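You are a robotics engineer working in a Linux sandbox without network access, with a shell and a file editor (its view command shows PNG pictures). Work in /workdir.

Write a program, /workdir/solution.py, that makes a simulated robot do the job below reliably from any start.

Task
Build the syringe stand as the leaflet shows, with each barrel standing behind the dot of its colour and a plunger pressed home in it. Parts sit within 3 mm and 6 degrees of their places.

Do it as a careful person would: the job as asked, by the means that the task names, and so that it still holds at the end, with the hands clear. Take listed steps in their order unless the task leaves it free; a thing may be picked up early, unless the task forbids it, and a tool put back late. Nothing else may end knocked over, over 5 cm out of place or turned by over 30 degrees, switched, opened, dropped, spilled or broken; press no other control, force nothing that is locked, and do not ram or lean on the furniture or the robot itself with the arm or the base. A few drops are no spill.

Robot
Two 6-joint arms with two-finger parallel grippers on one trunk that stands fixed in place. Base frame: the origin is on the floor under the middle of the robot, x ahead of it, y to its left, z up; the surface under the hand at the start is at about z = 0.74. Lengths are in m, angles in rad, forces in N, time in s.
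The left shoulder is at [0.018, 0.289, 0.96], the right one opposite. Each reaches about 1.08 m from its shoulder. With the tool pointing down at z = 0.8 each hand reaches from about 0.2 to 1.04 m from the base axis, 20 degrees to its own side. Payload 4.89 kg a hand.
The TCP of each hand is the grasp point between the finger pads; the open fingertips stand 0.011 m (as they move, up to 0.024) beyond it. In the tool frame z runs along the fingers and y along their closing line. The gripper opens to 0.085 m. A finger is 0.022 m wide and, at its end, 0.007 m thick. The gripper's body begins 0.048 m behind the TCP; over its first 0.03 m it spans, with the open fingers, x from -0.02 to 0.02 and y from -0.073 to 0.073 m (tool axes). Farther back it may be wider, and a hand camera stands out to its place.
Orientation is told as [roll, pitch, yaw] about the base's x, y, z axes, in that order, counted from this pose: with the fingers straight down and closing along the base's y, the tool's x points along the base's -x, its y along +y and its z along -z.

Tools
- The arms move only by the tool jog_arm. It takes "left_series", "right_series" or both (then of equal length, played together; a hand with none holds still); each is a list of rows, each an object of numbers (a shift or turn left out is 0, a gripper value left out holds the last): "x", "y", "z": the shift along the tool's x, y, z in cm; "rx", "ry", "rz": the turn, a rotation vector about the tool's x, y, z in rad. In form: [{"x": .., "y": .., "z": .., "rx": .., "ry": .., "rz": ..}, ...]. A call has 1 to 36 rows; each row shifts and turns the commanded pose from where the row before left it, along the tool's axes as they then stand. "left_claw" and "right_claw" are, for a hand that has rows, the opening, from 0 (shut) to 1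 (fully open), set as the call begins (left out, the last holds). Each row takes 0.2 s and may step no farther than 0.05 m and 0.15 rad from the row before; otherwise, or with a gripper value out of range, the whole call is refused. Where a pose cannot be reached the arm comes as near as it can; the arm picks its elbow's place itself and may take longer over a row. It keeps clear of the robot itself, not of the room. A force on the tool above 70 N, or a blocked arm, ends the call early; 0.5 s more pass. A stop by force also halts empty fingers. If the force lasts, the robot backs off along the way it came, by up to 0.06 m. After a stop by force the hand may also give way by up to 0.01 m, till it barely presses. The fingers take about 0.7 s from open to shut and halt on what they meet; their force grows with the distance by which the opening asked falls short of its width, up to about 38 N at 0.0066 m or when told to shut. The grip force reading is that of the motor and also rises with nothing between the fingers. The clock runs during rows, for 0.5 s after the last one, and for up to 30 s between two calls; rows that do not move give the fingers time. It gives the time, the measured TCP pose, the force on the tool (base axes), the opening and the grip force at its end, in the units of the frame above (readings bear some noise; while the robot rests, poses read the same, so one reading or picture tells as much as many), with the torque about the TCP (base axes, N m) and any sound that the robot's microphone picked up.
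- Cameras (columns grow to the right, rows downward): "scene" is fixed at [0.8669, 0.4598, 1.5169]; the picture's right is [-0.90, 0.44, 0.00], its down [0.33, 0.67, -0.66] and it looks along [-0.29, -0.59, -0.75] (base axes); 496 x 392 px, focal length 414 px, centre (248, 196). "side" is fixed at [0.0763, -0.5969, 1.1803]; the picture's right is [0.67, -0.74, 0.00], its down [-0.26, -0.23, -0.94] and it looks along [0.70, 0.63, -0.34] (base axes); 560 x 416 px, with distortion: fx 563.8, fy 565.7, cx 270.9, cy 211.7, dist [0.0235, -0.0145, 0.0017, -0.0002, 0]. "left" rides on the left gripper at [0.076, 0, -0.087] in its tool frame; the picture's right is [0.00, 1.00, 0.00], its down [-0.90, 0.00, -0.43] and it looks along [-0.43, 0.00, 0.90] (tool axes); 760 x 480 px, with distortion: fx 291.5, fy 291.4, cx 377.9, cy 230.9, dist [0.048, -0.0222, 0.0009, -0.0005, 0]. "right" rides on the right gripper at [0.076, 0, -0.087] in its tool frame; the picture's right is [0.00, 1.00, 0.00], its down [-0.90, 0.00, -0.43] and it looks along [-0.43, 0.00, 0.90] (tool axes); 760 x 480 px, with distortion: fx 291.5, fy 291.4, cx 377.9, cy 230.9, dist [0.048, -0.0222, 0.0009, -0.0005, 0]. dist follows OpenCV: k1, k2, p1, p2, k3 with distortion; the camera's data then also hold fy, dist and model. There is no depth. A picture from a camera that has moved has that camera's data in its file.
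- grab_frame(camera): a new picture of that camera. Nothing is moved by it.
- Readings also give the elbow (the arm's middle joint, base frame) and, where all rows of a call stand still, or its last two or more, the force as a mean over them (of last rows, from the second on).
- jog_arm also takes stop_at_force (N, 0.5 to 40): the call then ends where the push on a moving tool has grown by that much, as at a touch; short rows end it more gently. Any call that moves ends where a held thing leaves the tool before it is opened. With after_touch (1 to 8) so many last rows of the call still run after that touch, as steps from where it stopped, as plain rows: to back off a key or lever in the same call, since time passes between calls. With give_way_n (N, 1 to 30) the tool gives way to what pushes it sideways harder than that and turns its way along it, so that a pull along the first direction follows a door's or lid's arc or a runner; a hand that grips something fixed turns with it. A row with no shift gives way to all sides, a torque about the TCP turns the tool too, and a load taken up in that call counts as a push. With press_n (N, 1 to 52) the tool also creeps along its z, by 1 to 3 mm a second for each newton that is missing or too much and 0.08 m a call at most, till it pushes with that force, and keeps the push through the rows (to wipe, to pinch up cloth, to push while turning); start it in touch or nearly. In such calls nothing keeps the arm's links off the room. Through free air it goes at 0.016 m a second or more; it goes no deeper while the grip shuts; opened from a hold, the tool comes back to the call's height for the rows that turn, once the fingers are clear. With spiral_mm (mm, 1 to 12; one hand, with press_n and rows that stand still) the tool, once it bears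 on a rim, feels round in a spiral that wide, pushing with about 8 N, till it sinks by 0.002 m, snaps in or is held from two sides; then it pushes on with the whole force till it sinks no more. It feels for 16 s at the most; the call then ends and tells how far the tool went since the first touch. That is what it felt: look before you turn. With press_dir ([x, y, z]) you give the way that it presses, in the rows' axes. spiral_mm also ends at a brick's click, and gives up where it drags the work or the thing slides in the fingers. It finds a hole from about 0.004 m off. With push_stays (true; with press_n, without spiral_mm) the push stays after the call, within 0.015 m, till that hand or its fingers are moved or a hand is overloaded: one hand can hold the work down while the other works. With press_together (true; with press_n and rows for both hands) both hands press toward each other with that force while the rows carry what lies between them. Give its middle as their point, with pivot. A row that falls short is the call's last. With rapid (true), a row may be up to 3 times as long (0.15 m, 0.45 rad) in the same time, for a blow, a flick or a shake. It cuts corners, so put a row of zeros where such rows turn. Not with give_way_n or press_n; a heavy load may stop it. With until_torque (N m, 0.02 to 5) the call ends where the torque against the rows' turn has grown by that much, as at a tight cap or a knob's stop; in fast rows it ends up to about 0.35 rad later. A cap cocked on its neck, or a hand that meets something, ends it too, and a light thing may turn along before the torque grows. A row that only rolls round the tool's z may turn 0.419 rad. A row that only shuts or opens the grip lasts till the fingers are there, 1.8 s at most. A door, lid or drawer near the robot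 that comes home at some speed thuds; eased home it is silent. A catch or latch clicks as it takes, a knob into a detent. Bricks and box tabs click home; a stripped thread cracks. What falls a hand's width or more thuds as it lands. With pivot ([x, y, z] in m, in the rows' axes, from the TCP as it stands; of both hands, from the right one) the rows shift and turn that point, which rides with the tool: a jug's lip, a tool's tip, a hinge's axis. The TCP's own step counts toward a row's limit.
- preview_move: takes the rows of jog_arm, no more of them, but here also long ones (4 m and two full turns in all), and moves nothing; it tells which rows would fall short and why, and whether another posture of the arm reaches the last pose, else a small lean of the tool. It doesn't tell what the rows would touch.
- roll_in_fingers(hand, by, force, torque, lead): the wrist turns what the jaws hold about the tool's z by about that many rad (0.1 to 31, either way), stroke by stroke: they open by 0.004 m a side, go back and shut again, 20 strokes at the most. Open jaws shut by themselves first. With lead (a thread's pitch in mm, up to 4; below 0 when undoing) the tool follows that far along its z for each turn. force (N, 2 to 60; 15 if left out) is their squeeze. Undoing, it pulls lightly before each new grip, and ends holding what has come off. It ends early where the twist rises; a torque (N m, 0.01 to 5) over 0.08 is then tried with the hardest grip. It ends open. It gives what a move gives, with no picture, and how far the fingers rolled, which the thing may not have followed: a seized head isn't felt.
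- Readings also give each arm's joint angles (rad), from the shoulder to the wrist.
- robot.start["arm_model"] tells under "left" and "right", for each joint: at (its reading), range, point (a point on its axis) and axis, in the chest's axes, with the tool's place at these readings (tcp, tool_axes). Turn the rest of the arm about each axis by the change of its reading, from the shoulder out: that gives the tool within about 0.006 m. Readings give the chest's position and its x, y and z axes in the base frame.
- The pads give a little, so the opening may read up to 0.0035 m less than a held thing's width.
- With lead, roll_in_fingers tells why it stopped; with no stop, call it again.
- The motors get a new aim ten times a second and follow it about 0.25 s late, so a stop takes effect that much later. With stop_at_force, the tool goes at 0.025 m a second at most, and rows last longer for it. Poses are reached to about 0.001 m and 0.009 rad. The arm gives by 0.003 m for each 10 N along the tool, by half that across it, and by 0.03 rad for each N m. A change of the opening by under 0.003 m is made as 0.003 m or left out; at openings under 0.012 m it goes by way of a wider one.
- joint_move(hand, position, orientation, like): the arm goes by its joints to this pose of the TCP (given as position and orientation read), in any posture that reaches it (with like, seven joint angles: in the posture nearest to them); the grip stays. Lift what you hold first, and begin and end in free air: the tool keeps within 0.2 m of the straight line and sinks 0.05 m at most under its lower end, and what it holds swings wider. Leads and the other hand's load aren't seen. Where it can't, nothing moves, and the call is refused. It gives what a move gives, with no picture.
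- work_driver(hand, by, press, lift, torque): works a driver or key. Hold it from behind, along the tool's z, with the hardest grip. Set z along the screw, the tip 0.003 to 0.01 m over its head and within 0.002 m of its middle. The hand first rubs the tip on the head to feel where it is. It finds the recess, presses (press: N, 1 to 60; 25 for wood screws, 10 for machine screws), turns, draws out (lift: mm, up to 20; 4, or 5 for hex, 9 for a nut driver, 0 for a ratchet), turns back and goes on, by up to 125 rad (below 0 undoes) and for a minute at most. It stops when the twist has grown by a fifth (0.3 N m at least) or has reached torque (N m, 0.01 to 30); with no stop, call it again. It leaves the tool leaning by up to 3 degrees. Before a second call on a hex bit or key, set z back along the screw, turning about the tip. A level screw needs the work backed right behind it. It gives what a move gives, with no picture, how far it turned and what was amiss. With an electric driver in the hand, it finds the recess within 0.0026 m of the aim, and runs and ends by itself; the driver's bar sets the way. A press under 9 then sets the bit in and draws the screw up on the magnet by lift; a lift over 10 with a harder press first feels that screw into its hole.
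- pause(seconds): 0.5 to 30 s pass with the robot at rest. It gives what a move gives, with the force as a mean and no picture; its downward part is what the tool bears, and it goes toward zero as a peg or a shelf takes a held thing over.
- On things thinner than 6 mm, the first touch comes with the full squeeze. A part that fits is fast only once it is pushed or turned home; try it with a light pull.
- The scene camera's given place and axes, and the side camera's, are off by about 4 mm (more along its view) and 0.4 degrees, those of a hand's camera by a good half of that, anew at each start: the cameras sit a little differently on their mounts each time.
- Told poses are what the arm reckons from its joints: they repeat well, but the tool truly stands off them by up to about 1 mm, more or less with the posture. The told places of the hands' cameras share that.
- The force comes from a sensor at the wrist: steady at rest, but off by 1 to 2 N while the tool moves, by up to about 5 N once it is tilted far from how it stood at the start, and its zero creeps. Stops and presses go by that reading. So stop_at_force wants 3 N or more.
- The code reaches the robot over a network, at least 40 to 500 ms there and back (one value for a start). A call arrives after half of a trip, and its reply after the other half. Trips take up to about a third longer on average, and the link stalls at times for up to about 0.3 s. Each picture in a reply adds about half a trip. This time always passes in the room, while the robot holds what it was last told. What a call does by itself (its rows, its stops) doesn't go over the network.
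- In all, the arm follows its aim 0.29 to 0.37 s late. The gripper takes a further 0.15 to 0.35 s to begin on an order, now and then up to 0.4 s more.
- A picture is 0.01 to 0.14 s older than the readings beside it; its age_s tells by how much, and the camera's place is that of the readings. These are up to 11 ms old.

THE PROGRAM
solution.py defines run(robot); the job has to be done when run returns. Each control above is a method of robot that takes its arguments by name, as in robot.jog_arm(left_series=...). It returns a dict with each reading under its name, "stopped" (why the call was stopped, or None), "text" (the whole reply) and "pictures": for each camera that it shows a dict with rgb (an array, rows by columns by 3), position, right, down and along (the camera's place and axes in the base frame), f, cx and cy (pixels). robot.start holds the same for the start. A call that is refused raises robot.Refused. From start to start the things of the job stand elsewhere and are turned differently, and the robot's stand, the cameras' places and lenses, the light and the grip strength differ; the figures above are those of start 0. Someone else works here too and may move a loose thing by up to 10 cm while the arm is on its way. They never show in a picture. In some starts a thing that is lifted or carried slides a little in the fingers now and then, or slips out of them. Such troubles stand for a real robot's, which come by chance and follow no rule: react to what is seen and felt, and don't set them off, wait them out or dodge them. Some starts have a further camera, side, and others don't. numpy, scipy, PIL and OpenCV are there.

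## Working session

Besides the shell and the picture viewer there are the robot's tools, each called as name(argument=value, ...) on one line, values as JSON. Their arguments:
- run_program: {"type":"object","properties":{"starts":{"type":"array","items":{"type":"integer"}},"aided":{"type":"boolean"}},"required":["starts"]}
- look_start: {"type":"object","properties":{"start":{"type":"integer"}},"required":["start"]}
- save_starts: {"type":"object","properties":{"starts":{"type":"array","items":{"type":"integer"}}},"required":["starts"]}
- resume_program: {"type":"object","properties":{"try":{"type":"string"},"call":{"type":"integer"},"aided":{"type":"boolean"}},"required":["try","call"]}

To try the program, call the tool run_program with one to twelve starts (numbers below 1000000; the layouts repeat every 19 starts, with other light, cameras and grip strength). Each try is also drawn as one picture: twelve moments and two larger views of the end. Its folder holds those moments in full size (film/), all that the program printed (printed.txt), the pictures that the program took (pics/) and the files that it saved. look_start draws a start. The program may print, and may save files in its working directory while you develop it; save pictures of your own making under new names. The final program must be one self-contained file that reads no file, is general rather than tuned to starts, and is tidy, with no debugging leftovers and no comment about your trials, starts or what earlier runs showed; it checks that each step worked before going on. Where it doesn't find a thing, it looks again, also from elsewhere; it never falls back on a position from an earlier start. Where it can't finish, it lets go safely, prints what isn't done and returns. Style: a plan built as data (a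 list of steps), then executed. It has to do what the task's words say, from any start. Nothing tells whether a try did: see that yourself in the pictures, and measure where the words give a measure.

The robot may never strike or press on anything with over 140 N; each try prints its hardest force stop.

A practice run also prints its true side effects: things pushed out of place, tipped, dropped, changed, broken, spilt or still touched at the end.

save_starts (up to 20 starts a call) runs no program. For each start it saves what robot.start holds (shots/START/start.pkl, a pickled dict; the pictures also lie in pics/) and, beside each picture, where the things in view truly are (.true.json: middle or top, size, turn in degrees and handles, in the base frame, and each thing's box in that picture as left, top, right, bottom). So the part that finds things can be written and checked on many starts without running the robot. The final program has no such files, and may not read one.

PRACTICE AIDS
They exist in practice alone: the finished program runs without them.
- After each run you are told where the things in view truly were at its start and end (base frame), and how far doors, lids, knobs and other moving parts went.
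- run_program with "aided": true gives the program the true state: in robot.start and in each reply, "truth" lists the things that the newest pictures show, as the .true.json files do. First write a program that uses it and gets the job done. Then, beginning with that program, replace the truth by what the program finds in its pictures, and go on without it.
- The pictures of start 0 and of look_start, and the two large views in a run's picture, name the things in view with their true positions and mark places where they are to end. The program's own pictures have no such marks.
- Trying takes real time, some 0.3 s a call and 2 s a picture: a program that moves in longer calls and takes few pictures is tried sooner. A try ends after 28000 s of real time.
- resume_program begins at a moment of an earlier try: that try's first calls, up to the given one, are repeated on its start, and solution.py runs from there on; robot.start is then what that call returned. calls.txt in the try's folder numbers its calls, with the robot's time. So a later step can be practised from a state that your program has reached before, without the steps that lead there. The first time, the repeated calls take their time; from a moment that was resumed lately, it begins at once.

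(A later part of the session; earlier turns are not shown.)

```bash
cd /workdir/dev/src; cat -n 70_workplace.py
```

```text
     1	# ---------------------------------------------------------------------------------------------------- finding one's way
     2	
     3	PARTS = ("post", "rail", "barrel", "plunger")
     4	STILL_THERE = 0.52                  # the least merit of a thing that has stayed in its place
     5	LYING_THERE = 0.42                  # the same for a part that has fallen, which may lie in shade
     6	# Poses of the left hand, which the right one mirrors: position, tilt, heading.
     7	PARKED = (((0.38, 0.36, 1.06), 0, 0), ((0.66, 0.42, 1.1), 0, -10), ((0.24, 0.42, 1.06), -10, 20))
     8	OVERVIEWS = ((((0.46, 0.24, 1.13), 22, -8), ((0.62, 0.20, 1.13), 20, -25)),
     9	             (((0.42, 0.38, 1.15), 28, -20), ((0.70, 0.30, 1.17), 10, -55)))
    10	CALIBRATION = ((10, -10), (0, -70), (0, 60), (40, -25), (25, 20))
    11	CLOSE_LOOKS = ((25, 25), (5, -45), (35, 75), (45, -5), (45, 40), (-15, 0), (15, -85), (0, 90))
    12	
    13	
    14	def mirrored(hand, position, tilt, heading):
    15	    return tool_pose(np.multiply(position, (1, hand.sign, 1)), (0, -tilt * DEG, hand.sign * heading * DEG))
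    16	
    17	
    18	def kit():
    19	    """The things to be found, in groups: one that stands on the table, and what it bears."""
    20	    groups = [[Thing(kind, np.eye(4))] for kind in ("base", "block", "block", "rest", "leaflet")]
    21	    for block in groups[1:3]:
    22	        block += [Thing(kind, level(*place), block[0]) for kind, *place in BLOCK_SLOTS]
    23	    groups[3].append(Thing("rail", level(0, 0, REST_HEIGHT), groups[3][0]))
    24	    return groups
    25	
    26	
    27	class Workplace:
    28	    """The two hands, what is known of the things, and the ways to move among them and to look at them."""
    29	
    30	    def __init__(self, robot):
    31	        readings = dict(robot.start)
    32	        self.hands = left, right = [Hand(robot, side, readings) for side in ("left", "right")]
    33	        left.other, right.other = right, left
    34	        self.things, self.lost, self.holes = [], [], {}
    35	        self.base = self.area = None
    36	        self.sides, self.anchor = (-0.65, 0.65), np.eye(4)
    37	
    38	    @property
    39	    def free_hands(self):
    40	        return [hand for hand in self.hands if not hand.load]
    41	
    42	    def all(self, *kinds):
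    43	        return [thing for thing in self.things if thing.kind in kinds]
    44	
    45	    def group(self, thing):
    46	        return [thing] + [other for other in self.things if other is not thing and other.rides_on(thing)]
    47	
    48	    def room(self, *without, rods=(), slack=0.0):
    49	        return Room([thing for thing in self.things if thing not in without], self.sides, rods, slack)
    50	
    51	    # ------------------------------------------------------------------------------------------------ getting about
    52	
    53	    def lifted_clear(self, hand, pose, extra=0.0):
    54	        return raised(pose, max(0, CLEAR_HEIGHT + extra - hand_low(pose, hand.opening, hand.load_solids)))
    55	
    56	    def route(self, hand, goal, other_at):
    57	        """The corners of a free way to the goal, if there is one. Longer ways lead over the tops of the parts."""
    58	        room = self.room(hand.load, rods=hand.other.rods(other_at))
    59	
    60	        def gap(pose):
    61	            spare, links = hand.arm.posture(pose)
    62	            return min(room.gap(pose, hand.opening, hand.load_solids), room.arm_gap(pose, links)) if spare > 0.003 else -1
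    63	
    64	        def over(pose, extra, back):
    65	            inward = (hand.arm.shoulder - pose[:3, 3]) * (1, 1, 0)
    66	            return shifted(self.lifted_clear(hand, pose, extra), back * inward / np.linalg.norm(inward))
    67	
    68	        ways = [[goal]] if apart(hand.aim, goal) < 0.03 else []
    69	        ways += [[over(hand.aim, extra, back * (k & 1)), over(goal, extra, back * (k >> 1)), goal]
    70	                 for extra in (0, 0.05, 0.14) for back, k in ((0, 0), (0.04, 1), (0.04, 2), (0.04, 3), (0.12, 3))]
    71	        ways += [[way[0], shifted(between(*way[:2], apart(*way[:2]) / 2 + 1e-4, 9)[0], (0, hand.sign * out, 0)), *way[1:]]
    72	                 for out in (0.06, 0.14) for way in ways[-15::5]]
    73	        first, last, best = gap(hand.aim), gap(goal), (-0.003, None)
    74	        for way in ways if last > 0 else ():
    75	            worst = np.inf
    76	            for pose in along([hand.aim] + way, 0.012, 0.1):
    77	                needed = min(0.012, first + apart(pose, hand.aim) / 8, last + apart(pose, goal) / 8)
    78	                worst = min(worst, gap(pose) - needed)
    79	                if worst < best[0]:
    80	                    break
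    81	            if worst > -0.0005:
    82	                return way
    83	            best = max(best, (worst, way), key=lambda entry: entry[0])
    84	        return best[1]
    85	
    86	    def travel(self, hand, goal, last=-UP):
    87	        """Takes the hand to the goal, and gently where that lies among the parts. An idle hand in the way goes aside."""
    88	        other, way = hand.other, self.route(hand, goal, hand.other.aim)
    89	        for place in (mirrored(other, *pose) for pose in PARKED if not other.load):
    90	            if way is None and (aside := self.route(other, place, hand.aim)) and (way := self.route(hand, goal, place)):
    91	                other.move(*aside)
    92	        if way is None:
    93	            raise Setback(f"there is no free way for the {hand.side} hand")
    94	        if len(way) > 1 and way[-2][2, 3] > goal[2, 3] + 0.01 and self.lifted_clear(hand, goal)[2, 3] > goal[2, 3]:
    95	            hand.move(*way[:-1])
    96	            hand.move(goal, last=last, step=0.005, stop_at_force=7)
    97	        else:
    98	            hand.move(*way, last=last)
    99	
   100	    def park(self, hand):
   101	        self.travel(hand, mirrored(hand, *PARKED[0]))
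   102	
   103	    def vantage(self, hand, tool, point):
   104	        """A pose, turned like the tool pose, at which the hand is clear of the parts and its camera sees the point."""
   105	        pose, (_, pitch, heading) = self.lifted_clear(hand, tool, 0.007), tool_angles(tool)
   106	        ahead, eye = np.array([np.cos(heading), np.sin(heading), 0]), (pose @ hand.mount)[:3, 3]
   107	        back = np.clip((eye[2] - point[2]) * np.tan(min(7 * DEG - pitch, 70 * DEG)) - (point - eye) @ ahead, 0, 0.1)
   108	        room, inward = self.room(hand.load), (hand.arm.shoulder - point) * (1, 1, 0)
   109	        if hand.load and hand.load.kind == "rail":      # it would hide what lies right under it
   110	            pose = shifted(pose, 0.075 * pose[:3, 1] * np.sign(pose[:3, 1] @ inward))
   111	        for inset, share, lift in itertools.product((0, 0.03, 0.06, 0.1, 0.15, 0.2), (1, 0.5, 0), (0, 0.06, 0.12)):
   112	            goal = shifted(pose, inset * inward - share * back * ahead + lift * UP)
   113	            gap, reach = room.margins(hand.arm, [(goal, 0.05 if hand.load else FULL_OPENING)], hand.load_solids)
   114	            if gap > 0.01 and reach > 0.015:
   115	                return goal
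   116	        return None
   117	
   118	    def stand_off(self, hand, tool, point):
   119	        goal = self.vantage(hand, tool, point)
   120	        if goal is None:
   121	            raise Setback(f"the {hand.side} hand has no place to look from")
   122	        if hand.other.aim[2, 3] < 1.0 and not hand.other.load:
   123	            self.park(hand.other)
   124	        self.travel(hand, goal)
   125	
   126	    # ------------------------------------------------------------------------------------------------ looking round
   127	
   128	    def overview(self, poses):
   129	        views = []
   130	        for pose, hand in itertools.product(poses, self.free_hands):
   131	            self.travel(hand, mirrored(hand, *pose))
   132	            views.append(hand.look())
   133	        return views
   134	
   135	    def survey(self):
   136	        """Finds all things and reads their colours."""
   137	        views = []
   138	        for hand in self.hands:
   139	            hand.move(raised(hand.aim, max(0, 1.08 - hand.aim[2, 3])), last=UP)
   140	        for poses in OVERVIEWS:
   141	            self.things, missing = [], []
   142	            views += self.overview(poses)
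   143	            self.area = table_top(views)
   144	            self.sides = GROUND[self.area > 0, 1].min() - 0.08, GROUND[self.area > 0, 1].max() + 0.08
   145	            for group in kit():
   146	                found = search(views, group, self.things, self.area, (group[0].kind == "leaflet", 0))
   147	                (self.things if found else missing).extend(group)
   148	            if not missing:
   149	                break
   150	        if any(thing.kind != "leaflet" for thing in missing):
   151	            raise Setback(f"the {missing[0].name} was not found")
   152	        self.base, barrels = self.things[0], self.all("barrel")
   153	        colours, _ = best_match(np.array([[shows(views, barrel, self.things, c) for c in COLOURS] for barrel in barrels]))
   154	        for barrel, colour in zip(barrels, colours):
   155	            barrel.colour = colour
   156	        close, places = [], []
   157	        for hand in self.hands:
   158	            close += self.calibrate(hand)
   159	            places.append(self.base.pose[:3, 3])
   160	        agreed = np.r_[np.mean(places, axis=0)[:2], TABLE]
   161	        self.base.place = frame(agreed, self.base.pose[:3, :3])
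   162	        for hand, place in zip(self.hands, places):
   163	            hand.correct(agreed - place)
   164	        colours, agreement = best_match(dot_colours(close, self.base, self.things))
   165	        if agreement < 0.3:
   166	            raise Setback("the dots on the base could not be read")
   167	        self.holes = dict(zip(colours, BARREL_HOLES))
   168	        for thing in self.all("block", "rest", "leaflet"):
   169	            fit(views, self.group(thing), self.things, thing.pose, on_table(4, 1))
   170	
   171	    def calibrate(self, hand):
   172	        """Finds how the camera sits on the hand, from pictures of the base taken from several sides."""
   173	        views, middle = [], carry(self.base.pose, SLAB * UP)
   174	        for tilt, heading in CALIBRATION:
   175	            self.stand_off(hand, mirrored(hand, middle * (1, hand.sign, 1), tilt, heading), middle)
   176	            views.append(hand.look())
   177	        hand.mount_error = np.eye(4)
   178	        fit(views, [self.base], self.things, self.base.pose, on_table(6, 2))
   179	        fit(views, [self.base], self.things, self.base.pose, on_table(3, 1), calibrate=True)
   180	        if min(fit([view], [self.base], self.things, self.base.pose, on_table(0.3, 0.1) / 3, strict=True) for view in views) < 0.35:
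   181	            hand.mount_error = np.eye(4)
   182	            raise Setback("the base did not stay where it was")
   183	        return views
   184	
   185	    def close_views(self, point, past=()):
   186	        """Pictures of a spot from two sides, as far as they can be had, taken by the nearer free hand. Sides from which
   187	        the spot shows past the given things come first."""
   188	        hand = min(self.free_hands, key=lambda hand: -hand.sign * point[1])
   189	        tools, views = [mirrored(hand, point * (1, hand.sign, 1), *slant) for slant in CLOSE_LOOKS], []
   190	        goals = [(tool, goal) for tool in tools if (goal := self.vantage(hand, tool, point)) is not None]
   191	
   192	        def hidden(option):
   193	            eye, spots = (option[1] @ hand.mount)[:3, 3], point + grid((-0.015, 0, 0.015), (-0.015, 0, 0.015), [0])
   194	            return np.sum(first_hit(eye, spots - eye, solids_of(past)) < 1) // 3
   195	
   196	        for tool, _ in sorted(goals, key=hidden)[:2]:
   197	            self.stand_off(hand, tool, point)
   198	            if hand.opening < 0.07:
   199	                hand.jaws(FULL_OPENING)
   200	            views.append(hand.look())
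   201	        return views
   202	
   203	    def measure(self, views, thing, spread, pivot=None, turns=(0,)):
   204	        """Measures anew where a thing is; tells whether the pictures show it about where it was. While the fit is poor,
   205	        it is tried with the thing turned about its axis."""
   206	        place, pivot = thing.place, frame(thing.middle) if pivot is None else pivot
   207	        group, found = [member for member in self.group(thing) if not member.in_barrel], [(STILL_THERE, place)]
   208	        for turn in turns:
   209	            thing.place = place @ level(0, 0, 0, turn * DEG)
   210	            merit = fit(views, group, self.things, pivot, spread) * shows(views, thing, self.things) ** 0.25
   211	            found.append((merit - 0.06 * bool(turn), thing.place))
   212	            if merit > 0.75:
   213	                break
   214	        merit, thing.place = max(found, key=lambda entry: entry[0])
   215	        return merit > STILL_THERE
   216	
   217	    def measure_standing(self, views, part):
   218	        """The same for a part in a block or in the stand, with the play that it has there. One that is found within
   219	        the measuring error of its seat's height is counted as sitting right down."""
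   220	        if part.in_barrel:
   221	            return covers_bore(views, part, self.things)
   222	        lean, turn = (0.4 if part.kind == "rail" else 1.5) * DEG, {"barrel": 7, "rail": 0.5}.get(part.kind, 0) * DEG
   223	        spread = np.array([0.0007, 0.0007, 0.002 if part.holder is self.base else 0.0005, lean, lean, turn])
   224	        pivot = part.pose @ frame(min(0.03, LENGTH[part.kind] / 2) * UP)
   225	        found = self.measure(views, part, spread, pivot, (0, 30, -30, 60, -60, 90) if part.kind == "barrel" else (0,))
   226	        x, y, z = part.place[:3, 3]
   227	        if part.holder is self.base and z < SEATED[part.kind] + 0.003:
   228	            part.place = frame((x, y, SEATED[part.kind]), part.place[:3, :3])
   229	            if part.kind == "rail" and lean_of(part.place) < 1.5 * DEG:
   230	                part.place = level(x, y, SEATED["rail"], yaw_of(part.place))
   231	        return found
   232	
   233	    def track(self, views, thing, spread=None):
   234	        if not (self.measure_standing(views, thing) if spread is None else self.measure(views, thing, spread)):
   235	            if thing.kind in PARTS:
   236	                self.lose(thing)
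   237	            raise Setback(f"the {thing.name} is not where it was")
   238	
   239	    # ------------------------------------------------------------------------------------------------ finding again
   240	
   241	    def lose(self, part):
   242	        self.things.remove(part)
   243	        self.lost.append(part)
   244	
   245	    def take_stock(self):
   246	        """Looks for what has been moved or dropped; if need be from other places too, and behind the base and the blocks."""
   247	        views = []
   248	        for poses in OVERVIEWS:
   249	            views += self.overview(poses)
   250	            missing = [thing for thing in self.all("base", "block", "leaflet") if not self.find_again(views, thing)]
   251	            for part in list(self.lost):
   252	                self.seek(views, part)
   253	            if not self.lost and all(thing.kind == "leaflet" for thing in missing):
   254	                return
   255	        for stand in self.all("base", "block"):
   256	            behind = np.array([max(carry(stand.pose, skin(stand.kind))[:, 0]) + 0.015, stand.middle[1], TABLE + 0.01])
   257	            if self.lost and (views := self.close_views(behind, past=self.things)):
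   258	                for part in list(self.lost):
   259	                    self.seek(views, part)
   260	
   261	    def find_again(self, views, thing):
   262	        group = self.group(thing)
   263	        near = self.area * within(0.2, thing.middle)
   264	        return (self.measure(views, thing, on_table(4, 1.5))
   265	                or search(views, group, [other for other in self.things if other not in group], near, thing.pose[:2, 1]))
   266	
   267	    def seek(self, views, part):
   268	        """Looks for a lost part where it last stood, then wherever its colour shows."""
   269	        self.lost.remove(part)
   270	        self.things.append(part)
   271	        found = False
   272	        try:
   273	            found = self.find_standing(views, part) or self.find_loose(views, part)
   274	        finally:
   275	            if not found:
   276	                self.lose(part)
   277	
   278	    def find_standing(self, views, part):
   279	        if part.stand:
   280	            part.stands.insert(0, (part.holder, part.place))
   281	        for part.holder, part.place in part.stands:
   282	            close = part.stand and shows(views, part, self.things) > FOUND and self.close_views(part.middle)
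   283	            if close and self.measure(close, part.stand, on_table(3, 1)) and self.measure_standing(close, part):
   284	                return True
   285	        part.put(part.pose, None)
   286	        return False
   287	
   288	    def open_table(self):
   289	        """The cells of the map that the hands reach, but for the table's rim and the leaflet's foot plate."""
   290	        area = cv2.erode(self.area, np.ones((13, 13))) * np.maximum(*(within(1.06, hand.arm.shoulder) for hand in self.hands))
   291	        for leaflet in self.all("leaflet"):
   292	            local = (GROUND - leaflet.pose[:2, 3]) @ leaflet.pose[:2, :2]
   293	            area[(np.abs(local[..., 0]) < 0.235) & (local[..., 1] > 0)] = 0
   294	        return area
   295	
   296	    def find_loose(self, views, part):
   297	        known, area = [thing for thing in self.things if thing is not part], self.open_table()
   298	        found = [(LYING_THERE, part.place)]
   299	        for _ in range(2):
   300	            for contrast, spot, _ in sorted(likely_lines(views, part, known, area), key=lambda line: -line[0]):
   301	                wanted = contrast > 0.15 and (area * within(0.01, spot)).any() and max(entry[0] for entry in found) < 0.62
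   302	                if wanted and len(close := self.close_views(spot, past=known)) == 2:
   303	                    for _, middle, direction in likely_lines(close, part, known, within(0.04, spot)):
   304	                        found.append(fit_loose(close, part, self.things, middle, direction))
   305	                area = area * (1 - within(0.035, spot))
   306	        merit, part.place = max(found, key=lambda entry: entry[0])
   307	        return merit > LYING_THERE
   308	
   309	    # ------------------------------------------------------------------------------------------------ two views
   310	
   311	    def watch(self, hand, tool, seat):
   312	        """Takes the idle hand to where its camera sees the seat from the side while this hand works there."""
   313	        watcher, point = hand.other, np.r_[seat[:2, 3], TABLE + 0.11]
   314	        room = self.room(hand.load, rods=[rod for pose in (hand.aim, tool, raised(tool, 0.09), self.lifted_clear(hand, tool))
   315	                                          for rod in hand.rods(pose)])
   316	        in_way = solids_of(self.things, but=hand.load) + hand.solids(raised(tool, 0.06))
   317	        sights = [carry(seat, grid([0], [0], spaced(0.04, 0.16, 0.01))), carry(self.base.pose, patches("base") + 0.002 * UP)]
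   318	
   319	        def cost(pose, least=0.02):
   320	            eye, gaze = (pose @ watcher.mount)[:3, 3], backed(pose, -0.1)[:3, 3] - pose[:3, 3]
   321	            gap, reach = room.margins(watcher.arm, [(pose, FULL_OPENING)])
   322	            if gap < least or reach < least or turn_between(pose, watching(watcher, point, point - eye)) > 9 * DEG:
   323	                return np.inf
   324	            hidden = sum(np.mean(first_hit(eye, points - eye, in_way) < 1) for points in sights)
   325	            return 1.5 * np.cos(np.arctan2(gaze[1], gaze[0]) - tool_angles(tool)[2]) ** 2 + hidden + 4 * np.linalg.norm(point - eye)
   326	
   327	        options = [watching(watcher, point, distance * tool_pose((0, 0, 0), (0, -slant * DEG, heading * DEG))[:3, 2])
   328	                   for distance in (0.33, 0.39, 0.47) for slant in (50, 38) for heading in range(-150, 151, 15)]
   329	        staying = cost(watcher.aim) - 0.3
   330	        for price, pose in sorted(((cost(pose), pose) for pose in options), key=lambda option: option[0]):
   331	            if price >= staying:
   332	                break
   333	            if way := self.route(watcher, pose, hand.aim):
   334	                watcher.move(*way)
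   335	                break
   336	        if np.isinf(cost(watcher.aim, 0.015)):
   337	            raise Setback(f"the {watcher.side} hand has no place to watch from")
   338	        if watcher.opening < 0.07:
   339	            watcher.jaws(FULL_OPENING)
   340	
   341	    def first_views(self, hand):
   342	        """The watcher measures the base. The arms disagree a little, so its picture is then anchored on as much of the
   343	        stand as the working hand sees."""
   344	        own, side = hand.look(), hand.other.look()
   345	        self.track([side], self.base, on_table(4, 1.5))
   346	        watched = self.base.pose
   347	        self.measure([own], self.base, on_table(1.5, 0.4))
   348	        self.anchor = side.correction = self.base.pose @ inverse(watched)
   349	        return [own, side]
   350	
   351	    def views(self, hand):
   352	        """New pictures from both hands, the watcher's anchored as before."""
   353	        own, side = hand.look(), hand.other.look()
   354	        side.correction = self.anchor
   355	        self.track([own, side], self.base, on_table(1.5, 0.5))
   356	        return [own, side]
   357	
   358	    def measure_load(self, hand, views):
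   359	        """Measures how the part lies between the fingers; it may have slid there or swung round the grip."""
   360	        part, held, found = hand.load, hand.load.pose, []
   361	        across, axis = hand.pose[:3, 1], held[:3, 2]
   362	        pivot = frame(backed(hand.pose, -0.012)[:3, 3],
   363	                      Rotation.align_vectors([axis, across], [UP, (0, 1, 0)], (10, 1))[0].as_matrix())
   364	        spread = np.array([0.002, 0.001, 0.003, 0.5 * DEG, 3 * DEG, (0.5 if part.kind == "rail" else 1.5) * DEG])
   365	        near = [(0, 0), (0.005, 0), (0, -7), (0, 7)]
   366	        far = [(0.002, swing * side) for swing in range(14, 64, 7) for side in (-1, 1)]
   367	        if part.kind == "post":                         # held at its middle, it only slides
   368	            spread[4], near, far = 0.7 * DEG, near[:2], [(0.01, 0), (0.015, 0), (0.02, 0)]
   369	        for guesses in (near, far):
   370	            for slide, swing in guesses:
   371	                part.put(pivot @ nudge([0, 0, -slide, 0, swing * DEG, 0]) @ inverse(pivot) @ held, hand)
   372	                fit(views, [part], self.things, pivot, spread * (2, 1, 2, 1, 1, 1))
   373	                merit = fit(views, [part], self.things, pivot, spread / 2, strict=True) ** 2 * shows(views, part, self.things) ** 0.5
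   374	                found.append((merit * (1 if slide or swing else 1.1), part.place))
   375	            merit, part.place = max(found, key=lambda entry: entry[0])
   376	            if merit > 0.66:
   377	                break
   378	        if merit < 0.2:
   379	            part.put(held, hand)
   380	            raise Setback(f"the {part.name} cannot be made out in the hand")
   381	        hand.middle = (part.place[:3, 3] + part.place[:3, 2] * carry(inverse(part.pose), pivot[:3, 3])[2])[1]
   382	
   383	
   384	def watching(hand, point, sight):
   385	    """The tool pose at which the hand's camera sees the point along the line of sight, well clear of the fingers."""
   386	    tool = tool_pose((0, 0, 0), (0, 10 * DEG - np.arctan2(np.hypot(*sight[:2]), -sight[2]), np.arctan2(sight[1], sight[0])))
   387	    return shifted(tool, point - sight - (tool @ hand.mount)[:3, 3])
   388	
   389	
```

```bash
cd /workdir/dev/src; cat -n 80_job.py
```

```text
     1	# ---------------------------------------------------------------------------------------------------- the skills
     2	
     3	SQUARE = 3.5 * DEG                  # how far a flange may be turned from the line of the rail
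     4	PRESS_FORCES = (14, 24, 38)         # tried in turn until the plunger snaps
     5	GIVE = 0.00045                      # of the arm, for each newton, with some to spare
     6	PRESS_POINT = (0.010, 0, 0.0235)    # the edge of the shut fingertips, in the tool frame
     7	
     8	
     9	@dataclass(eq=False)
    10	class Step:
    11	    """Something to do with a part whose seat lies so far along the base, once some other steps are done."""
    12	    action: str
    13	    part: Thing
    14	    hole: float = 0.0
    15	    after: tuple = ()
    16	    done: bool = False
    17	    setbacks: int = 0
    18	
    19	    def __str__(self):
    20	        return f"{self.action.replace('_', ' ')} the {self.part.name}"
    21	
    22	
    23	class Builder(Workplace):
    24	    """What the hands can do with the parts. Each action checks its result and raises Setback if that is amiss."""
    25	
    26	    def __init__(self, robot):
    27	        super().__init__(robot)
    28	        self.chance = np.random.default_rng(0)
    29	
    30	    def whim(self, step):
    31	        """A random cost, so that a step that has failed is tried in another way."""
    32	        return self.chance.uniform(0, 0.4 * step.setbacks)
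    33	
    34	    def seat(self, step):
    35	        return self.base.pose @ level(step.hole, HOLE_ROW, SEATED[step.part.kind])
    36	
    37	    def mate(self, step):
    38	        """The part that this one goes into: the rail for a barrel, a barrel for a plunger."""
    39	        return step.after[0].part if step.part.kind in ("barrel", "plunger") else None
    40	
    41	    def mouth(self, step):
    42	        """The seat, shifted by the play that the rail or the barrel has taken."""
    43	        seat, mate = self.seat(step), self.mate(step)
    44	        if mate is None:
    45	            return seat
    46	        if mate.kind == "barrel":
    47	            offset = carry(mate.pose, LENGTH["barrel"] * UP) - seat[:3, 3]
    48	        else:
    49	            offset = min(carry(mate.pose, grid(BARREL_HOLES, [0], [0])) - seat[:3, 3], key=np.linalg.norm) / 2
    50	        return shifted(seat, offset * (1, 1, 0))
    51	
    52	    def settled(self, step, pose):
    53	        """The holder and the place of the part when it is built in at this pose. A plunger follows its barrel."""
    54	        if step.part.kind == "plunger":
    55	            return self.mate(step), frame((SEATED["plunger"] - SEATED["barrel"]) * UP)
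    56	        return self.base, inverse(self.base.pose) @ pose
    57	
    58	    def offset(self, step):
    59	        """How far the part is beside its place, and how far over it."""
    60	        offset = step.part.middle - carry(self.seat(step), LENGTH[step.part.kind] / 2 * UP)
    61	        return np.hypot(*offset[:2]), offset[2]
    62	
    63	    def sits(self, step):
    64	        """Whether the part is in its place; a plunger may still stand high."""
    65	        beside, over = self.offset(step)
    66	        tilt = (1.5 if step.part.kind == "rail" else 4) * DEG
    67	        return beside < 0.0035 and (over < 0.003 or step.part.kind == "plunger") and lean_of(step.part.pose) < tilt
    68	
    69	    def skew(self, part):
    70	        return wrap(yaw_of(part.pose) - yaw_of(self.base.pose), np.pi)
    71	
    72	    # ------------------------------------------------------------------------------------------------ taking and leaving
    73	
    74	    def take_hold(self, hand, part, grip, width):
    75	        """Looks at the part from above and from close by, and shuts the fingers on it."""
    76	        stand = part.stand or part
    77	        self.stand_off(hand, part.pose @ grip, np.r_[part.middle[:2], min(part.middle[2], TABLE + SLAB)])
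    78	        hand.jaws(width + JAW_PLAY[part.kind])
    79	        views = [hand.look()]
    80	        self.track(views, stand, on_table(4, 1.5 if stand.kind not in RODS else 5))
    81	        self.travel(hand, backed(part.pose @ grip, APPROACH), last=(part.pose @ grip)[:3, 2])
    82	        views.append(hand.look())
    83	        latest = views[1:] if part.stand or in_sight(views[1], part, self.things) else views
    84	        self.track(latest, stand, on_table(1, 0.3 if stand.kind not in RODS else 2))
    85	        if stand is not part:
    86	            self.track(views, part)
    87	        tool = part.pose @ grip @ frame((0, -hand.middle, 0))
    88	        blocked = hand.feel(backed(tool, APPROACH - 0.005), tool, force=8) and apart(hand.pose, tool) > (0.004 if part.stand else 0.007)
    89	        if not blocked:
    90	            hand.jaws(0)
    91	        if blocked or abs(hand.opening - width) > 0.004:
    92	            if hand.opening < 0.004:
    93	                part.put(part.pose, None)
    94	            hand.jaws(width + JAW_PLAY[part.kind])
    95	            hand.move(backed(tool, APPROACH), last=-tool[:3, 2], step=0.01)
    96	            self.lose(part)
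    97	            raise Setback(f"the fingers {'met something on their way to' if blocked else 'did not close on'} the {part.name}")
    98	
    99	    def fetch(self, hand, part, grip):
   100	        self.take_hold(hand, part, grip, GRIP_WIDTH[part.kind])
   101	        out = part.pose[:3, 2] if lean_of(part.pose) < 30 * DEG else UP
   102	        depth = (ENTRY if part.stand is self.base else DRAW_OUT)[part.kind]
   103	        slide = self.room(part).slide_out(part)
   104	        part.stands = [(part.holder, part.place)] if part.stand else []
   105	        part.put(part.pose, hand)
   106	        hand.load = part
   107	        if slide.any():
   108	            hand.feel(raised(hand.aim, 0.002), shifted(hand.aim, slide + 0.002 * UP), force=8)
   109	        hand.move(shifted(hand.aim, (depth + 0.01) * out), last=out, step=0.015)
   110	
   111	    def release(self, hand, pose, holder, way):
   112	        part, hand.load = hand.load, None
   113	        hand.jaws(GRIP_WIDTH[part.kind] + 0.7 * JAW_PLAY[part.kind])
   114	        part.put(pose, holder)
   115	        hand.move(*way, last=-hand.aim[:3, 2], step=0.006)
   116	
   117	    def lay_down(self, hand, step):
   118	        """Lays the part on a free spot of the table, from where it can be taken up in a better way."""
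   119	        part, room = hand.load, self.room(hand.load)
   120	        length = part.place[:3, 0 if part.kind == "rail" else 2]
   121	        spots = GROUND[::20, ::20][cv2.erode(self.area, np.ones((61, 61)), borderValue=0)[::20, ::20] > 0]
   122	        options = []
   123	        for spot, heading in itertools.product(spots, range(-120, 121, 30)):
   124	            tool = tool_pose((*spot, 0), (0, np.arctan(length[2] / length[0]), heading * DEG))
   125	            tool = raised(tool, TABLE + 0.003 - hand_low(tool, hand.opening, hand.load_solids))
   126	            free = box_gap(room.points * (1, 1, 0) + TABLE * UP, placed_solids(part.kind, tool @ part.place))
   127	            if free > 0.03 and hand.arm.posture(tool)[0] > 0.03:
   128	                cost = heading_cost(hand.arm, tool, part.kind) + 2 * apart(tool, hand.aim) - 15 * min(free, 0.1)
   129	                options.append((cost + 4 * max(0.7, np.linalg.norm(tool[:3, 3] - hand.arm.shoulder)) + self.whim(step), tool))
   130	        tools = [tool for _, tool in sorted(options, key=lambda option: option[0])[:40]
   131	                 if np.isfinite(risk(*room.margins(hand.arm, [(tool, 0.03), (raised(tool, 0.04), 0.03)])))]
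   132	        if not tools:
   133	            raise Setback(f"there is no place for the {part.name} on the table")
   134	
   135	        def lying(tool):
   136	            return Thing(part.kind, raised(tool @ part.place, TABLE - lowest(tool @ part.place, SOLIDS[part.kind])))
   137	
   138	        tool = next((tool for tool in tools[:12] if choose_grip(self.hands, room, lying(tool), self.seat(step))[0]), tools[0])
   139	        self.travel(hand, raised(tool, 0.01))
   140	        hand.feel(raised(tool, -0.008), force=3, step=0.002)
   141	        part.stands = []
   142	        self.release(hand, lying(tool).pose, None, [backed(raised(hand.aim, 0.002), APPROACH)])
   143	        self.look_after(part)
   144	
   145	    def push_free(self, step):
   146	        """Pushes a part that no grip fits round toward more room, with the shut fingertips."""
   147	        part = step.part
   148	        hand, tool, stroke = choose_push(self.hands, self.room(part, slack=0.0015), part, lambda: self.whim(step))
   149	        if part.stand or hand is None:
   150	            self.lose(part)
   151	            raise Setback(f"no grip on the {part.name} has room")
   152	        middle = part.middle
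   153	        self.stand_off(hand, tool, middle)
   154	        self.track([hand.look()], part, on_table(3, 3))
   155	        hand.jaws(0)
   156	        tool = shifted(tool, (part.middle - middle) * (1, 1, 0))
   157	        self.travel(hand, tool)
   158	        hand.feel(shifted(tool, stroke), force=3)
   159	        part.put(shifted(part.pose, hand.aim[:3, 3] - tool[:3, 3]), None)
   160	        hand.move(shifted(hand.aim, 0.03 * UP - 0.003 * stroke / np.linalg.norm(stroke)), last=UP, step=0.01)
   161	        self.look_after(part)
   162	
   163	    def look_after(self, part):
   164	        """Finds a part that has just been left lying."""
   165	        self.lose(part)
   166	        if views := self.close_views(part.middle):
   167	            self.seek(views, part)
   168	
   169	    # ------------------------------------------------------------------------------------------------ building in
   170	
   171	    def build_in(self, step):
   172	        part = step.part
   173	        if part.holder not in self.hands and part not in self.lost and (part.in_barrel or self.sits(step)):
   174	            part.holder, part.place = self.settled(step, part.pose)
   175	            return
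   176	        if any(other is not part and apart(other.pose, self.seat(step)) < 0.01 for other in self.all(part.kind)):
   177	            raise Setback(f"another {part.kind} stands in the place")
   178	        hand = self.pick_up(step)
   179	        self.bring(hand, step)
   180	        for attempt in range(4):
   181	            self.line_up(hand, step)
   182	            if self.insert(hand, step, attempt):
   183	                return self.let_go(hand, step)
   184	            hand.move(raised(hand.aim, ENTRY[part.kind] + HOVER - self.offset(step)[1]), last=UP, step=0.015)
   185	            self.measure_load(hand, self.views(hand))
   186	        raise Setback(f"the {part.name} does not go in")
   187	
   188	    def pick_up(self, step):
   189	        """Gets the part into a hand, held so that it can be built in."""
   190	        part = step.part
   191	        for hand in self.hands:
   192	            if hand.load is part and step.setbacks % 3 and self.seated_tool(hand, step, required=False) is not None:
   193	                return hand
   194	            if hand.load:
   195	                self.lay_down(hand, step)
   196	        for _ in range(4):
   197	            if part in self.lost:
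   198	                raise Setback(f"the {part.name} cannot be found")
   199	            hand, grip = self.grip_for(step, self.seat(step))
   200	            if hand:
   201	                self.fetch(hand, part, grip)
   202	                return hand
   203	            hand, grip = self.grip_for(step, None)
   204	            if hand:
   205	                self.fetch(hand, part, grip)
   206	                self.lay_down(hand, step)
   207	            else:
   208	                self.push_free(step)
   209	        raise Setback(f"no grip on the {part.name} has room")
   210	
   211	    def grip_for(self, step, seat):
   212	        """A hand and a grip for the part, if need be with scant room. A loose post or rail is alike both ways up."""
   213	        part = step.part
   214	        places = [part.place]
   215	        if part.kind in ("post", "rail") and not part.holder:
   216	            places.append(part.place @ nudge([0, 0, LENGTH[part.kind], np.pi, 0, 0]))
   217	        for slack, part.place in itertools.product((0, 0.0015), places):
   218	            hand, grip = choose_grip(self.hands, self.room(part, slack=slack), part, seat, lambda: self.whim(step))
   219	            if hand:
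   220	                break
   221	        return hand, grip
   222	
   223	    def seated_tool(self, hand, step, required=True):
   224	        """The tool pose at which the part, held as it is, would sit in its place."""
   225	        grip, mouth = inverse(hand.load.place), self.mouth(step)
   226	        cost, turn = placing_risk(hand.arm, self.room(hand.load, slack=0.003), hand.load.kind, mouth, grip)
   227	        if np.isfinite(cost):
   228	            return mouth @ level(0, 0, 0, turn) @ grip
   229	        if required:
   230	            raise Setback(f"the {hand.load.name} cannot be built in as it is held")
   231	
   232	    def bring(self, hand, step):
   233	        tool = self.seated_tool(hand, step)
   234	        for hole in BARREL_HOLES if step.part.kind == "barrel" else [step.hole]:
   235	            step.part.stands.append(self.settled(step, shifted(tool @ step.part.place, (hole - step.hole) * self.base.pose[:3, 0])))
   236	        self.stand_off(hand, tool, np.r_[self.seat(step)[:2, 3], TABLE + SLAB])
   237	        self.watch(hand, tool, self.seat(step))
   238	        views = self.first_views(hand)
   239	        if self.mate(step):
   240	            self.track(views, self.mate(step))
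   241	        self.measure_load(hand, views)
   242	
   243	    def line_up(self, hand, step):
   244	        """Holds the part upright just over its place, as both cameras see it."""
   245	        for attempt in range(4):
   246	            hover = raised(self.seated_tool(hand, step), ENTRY[step.part.kind] + HOVER)
   247	            if attempt and apart(hover, hand.pose) < 0.003 and turn_between(hover, hand.pose) < 0.6 * (1 + attempt) * DEG:
   248	                return
   249	            watching_from = hand.other.aim
   250	            self.travel(hand, hover)
   251	            if hand.other.aim is not watching_from:
   252	                raise Setback("the watching hand had to make way")
   253	            self.measure_load(hand, self.views(hand))
   254	
   255	    def insert(self, hand, step, attempt):
   256	        """Lowers the part into its place; tells whether it went in far enough to be let go. A post and the rail are
   257	        set right down; the others drop the last bit, since the fingers have no room lower down."""
   258	        part, drops = hand.load, step.part.kind in ("barrel", "plunger")
   259	        height = release_height(part.kind, inverse(part.place))
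   260	        aside = (self.mouth(step)[:3, 3] - carry(part.pose, 0.029 * (part.kind == "barrel") * UP)) * (1, 1, 0)
   261	        goal = shifted(hand.aim, aside + (height - self.offset(step)[1] - 0.003 * (not drops)) * UP)
   262	        if not hand.feel(shifted(hand.aim, aside - 0.003 * UP), goal, force=4, step=0.0025) and drops:
   263	            return True
   264	        if part.kind == "post" and self.offset(step)[1] > 0.003:
   265	            hand.feel(goal, force=11, step=0.0006)
   266	        if self.offset(step)[1] > height + 0.003 and (part.kind == "post" or attempt > 1):
   267	            hand.feel_round(8 if part.kind == "post" else 4)
   268	        self.measure_load(hand, self.views(hand))
   269	        beside, over = self.offset(step)
   270	        return beside < 0.005 and over < height + (0.008 if drops else 0.003)
   271	
   272	    def let_go(self, hand, step):
   273	        part = hand.load
   274	        holder, place = self.settled(step, self.mouth(step) @ level(0, 0, 0, yaw_of(part.pose) - yaw_of(self.base.pose)))
   275	        self.release(hand, holder.pose @ place, holder, way_out(part.kind, hand.aim))
   276	        self.track(self.views(hand), part)
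   277	        if not (part.in_barrel or self.sits(step)):
   278	            self.lose(part)
   279	            raise Setback(f"the {part.name} does not sit right")
   280	
   281	    # ------------------------------------------------------------------------------------------------ finishing
   282	
   283	    def inspect(self, step):
   284	        """Looks at the stand from above and measures the barrels and plungers in it."""
   285	        views = self.close_views(carry(self.base.pose, (0, HOLE_ROW, 0.07)))
   286	        if not views:
   287	            raise Setback("no hand has a place to look from")
   288	        self.track(views, self.base, on_table(4, 1.5))
   289	        for part in self.all("barrel", "plunger"):
   290	            if part.stand is self.base:
   291	                self.track(views, part)
   292	
   293	    def square(self, step):
   294	        """Turns a barrel until its flange lies along the rail."""
   295	        part = step.part
   296	        if abs(self.skew(part)) < SQUARE:
   297	            return
   298	        room = self.room(*(thing for thing in self.all("barrel", "plunger") if apart(thing.pose, part.pose) < 0.04))
   299	        options = []
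   300	        for hand, (cost, grip, width) in itertools.product(self.free_hands, turning_grips()):
   301	            tools = [part.pose @ level(0, 0, 0, -share * self.skew(part)) @ grip for share in (0, 0.5, 1)]
   302	            stations = [(backed(tool, back), width + JAW_PLAY["barrel"]) for tool in tools for back in (0, APPROACH)]
   303	            cost += heading_cost(hand.arm, tools[0], "rail") + risk(*room.margins(hand.arm, stations + [(tools[0], width)]))
   304	            options.append((cost + self.whim(step), hand, grip, width))
   305	        cost, hand, grip, width = min(options, key=lambda option: option[0])
   306	        if np.isinf(cost):
   307	            raise Setback(f"no grip on the {part.name} has room")
   308	        self.take_hold(hand, part, grip, width)
   309	        turned = part.pose @ level(0, 0, 0, -self.skew(part))
   310	        hand.feel(turned @ inverse(part.pose) @ hand.aim, force=8)
   311	        hand.jaws(width + JAW_PLAY["barrel"])
   312	        part.put(turned, self.base)
   313	        hand.move(backed(hand.aim, APPROACH), last=-hand.aim[:3, 2], step=0.01)
   314	        self.inspect(step)
   315	        if abs(self.skew(part)) > SQUARE:
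   316	            raise Setback(f"the flange of the {part.name} is still askew")
   317	
   318	    def press(self, step):
   319	        """Presses a plunger home with the shut fingertips."""
   320	        top, room = carry(step.part.pose, LENGTH["plunger"] * UP), self.room(step.part, step.after[0].after[0].part)
   321	        options = []
   322	        for hand, tilt, heading in itertools.product(self.free_hands, (30, 40, 20), range(-60, 61, 15)):
   323	            tool = aimed(top, tilt * DEG, heading * DEG, 0) @ frame(np.negative(PRESS_POINT))
   324	            cost = (abs(tilt - 30) / 30 + heading_cost(hand.arm, tool, "plunger") + 2 * abs(top[1] - hand.arm.shoulder[1])
   325	                    + risk(*room.margins(hand.arm, [(tool, 0.0), (raised(tool, 0.03), 0.0)])))
   326	            options.append((cost + self.whim(step), hand, tool))
   327	        _, hand, tool = min(options, key=lambda option: option[0])
   328	        grip = inverse(step.part.pose) @ tool
   329	        self.stand_off(hand, tool, np.r_[top[:2], TABLE + SLAB])
   330	        views = [hand.look()]
   331	        self.track(views, self.base, on_table(4, 1.5))
   332	        self.track(views, step.part)
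   333	        hand.jaws(0)
   334	        tool = step.part.pose @ grip @ frame((0, -hand.middle, 0))
   335	        self.travel(hand, raised(tool, 0.0095))
   336	        hand.sounds.clear()
   337	        for force in PRESS_FORCES:
   338	            firm = hand.feel(raised(tool, -0.002 - GIVE * force), force=force, step=0.001)
   339	            if snapped := "snap" in "".join(hand.sounds):
   340	                break
   341	        over = carry(hand.pose, PRESS_POINT)[2] - self.seat(step)[2, 3] - LENGTH["plunger"]
   342	        hand.move(raised(tool, 0.025), last=UP)
   343	        if not (snapped or firm and over < 0.002 and step.setbacks):
   344	            raise Setback("the plunger did not snap home")
   345	
   346	    # ------------------------------------------------------------------------------------------------ setbacks
   347	
   348	    def get_clear(self):
   349	        """Lifts both hands from among the parts and takes them aside."""
   350	        for hand in self.hands:
   351	            if hand.load and not hand.holds_load:
   352	                hand.load.put(hand.load.pose, None)
   353	                self.lose(hand.load)
   354	                hand.load = None
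   355	            if self.lifted_clear(hand, hand.aim)[2, 3] > hand.aim[2, 3] + 0.002:
   356	                hand.follow(between(hand.aim, self.lifted_clear(hand, hand.aim), 0.015, 0.1))
   357	        for hand in sorted(self.hands, key=lambda hand: hand.load is not None):
   358	            self.park(hand)
   359	
   360	    def recover(self):
   361	        self.get_clear()
   362	        self.take_stock()
   363	
   364	
```

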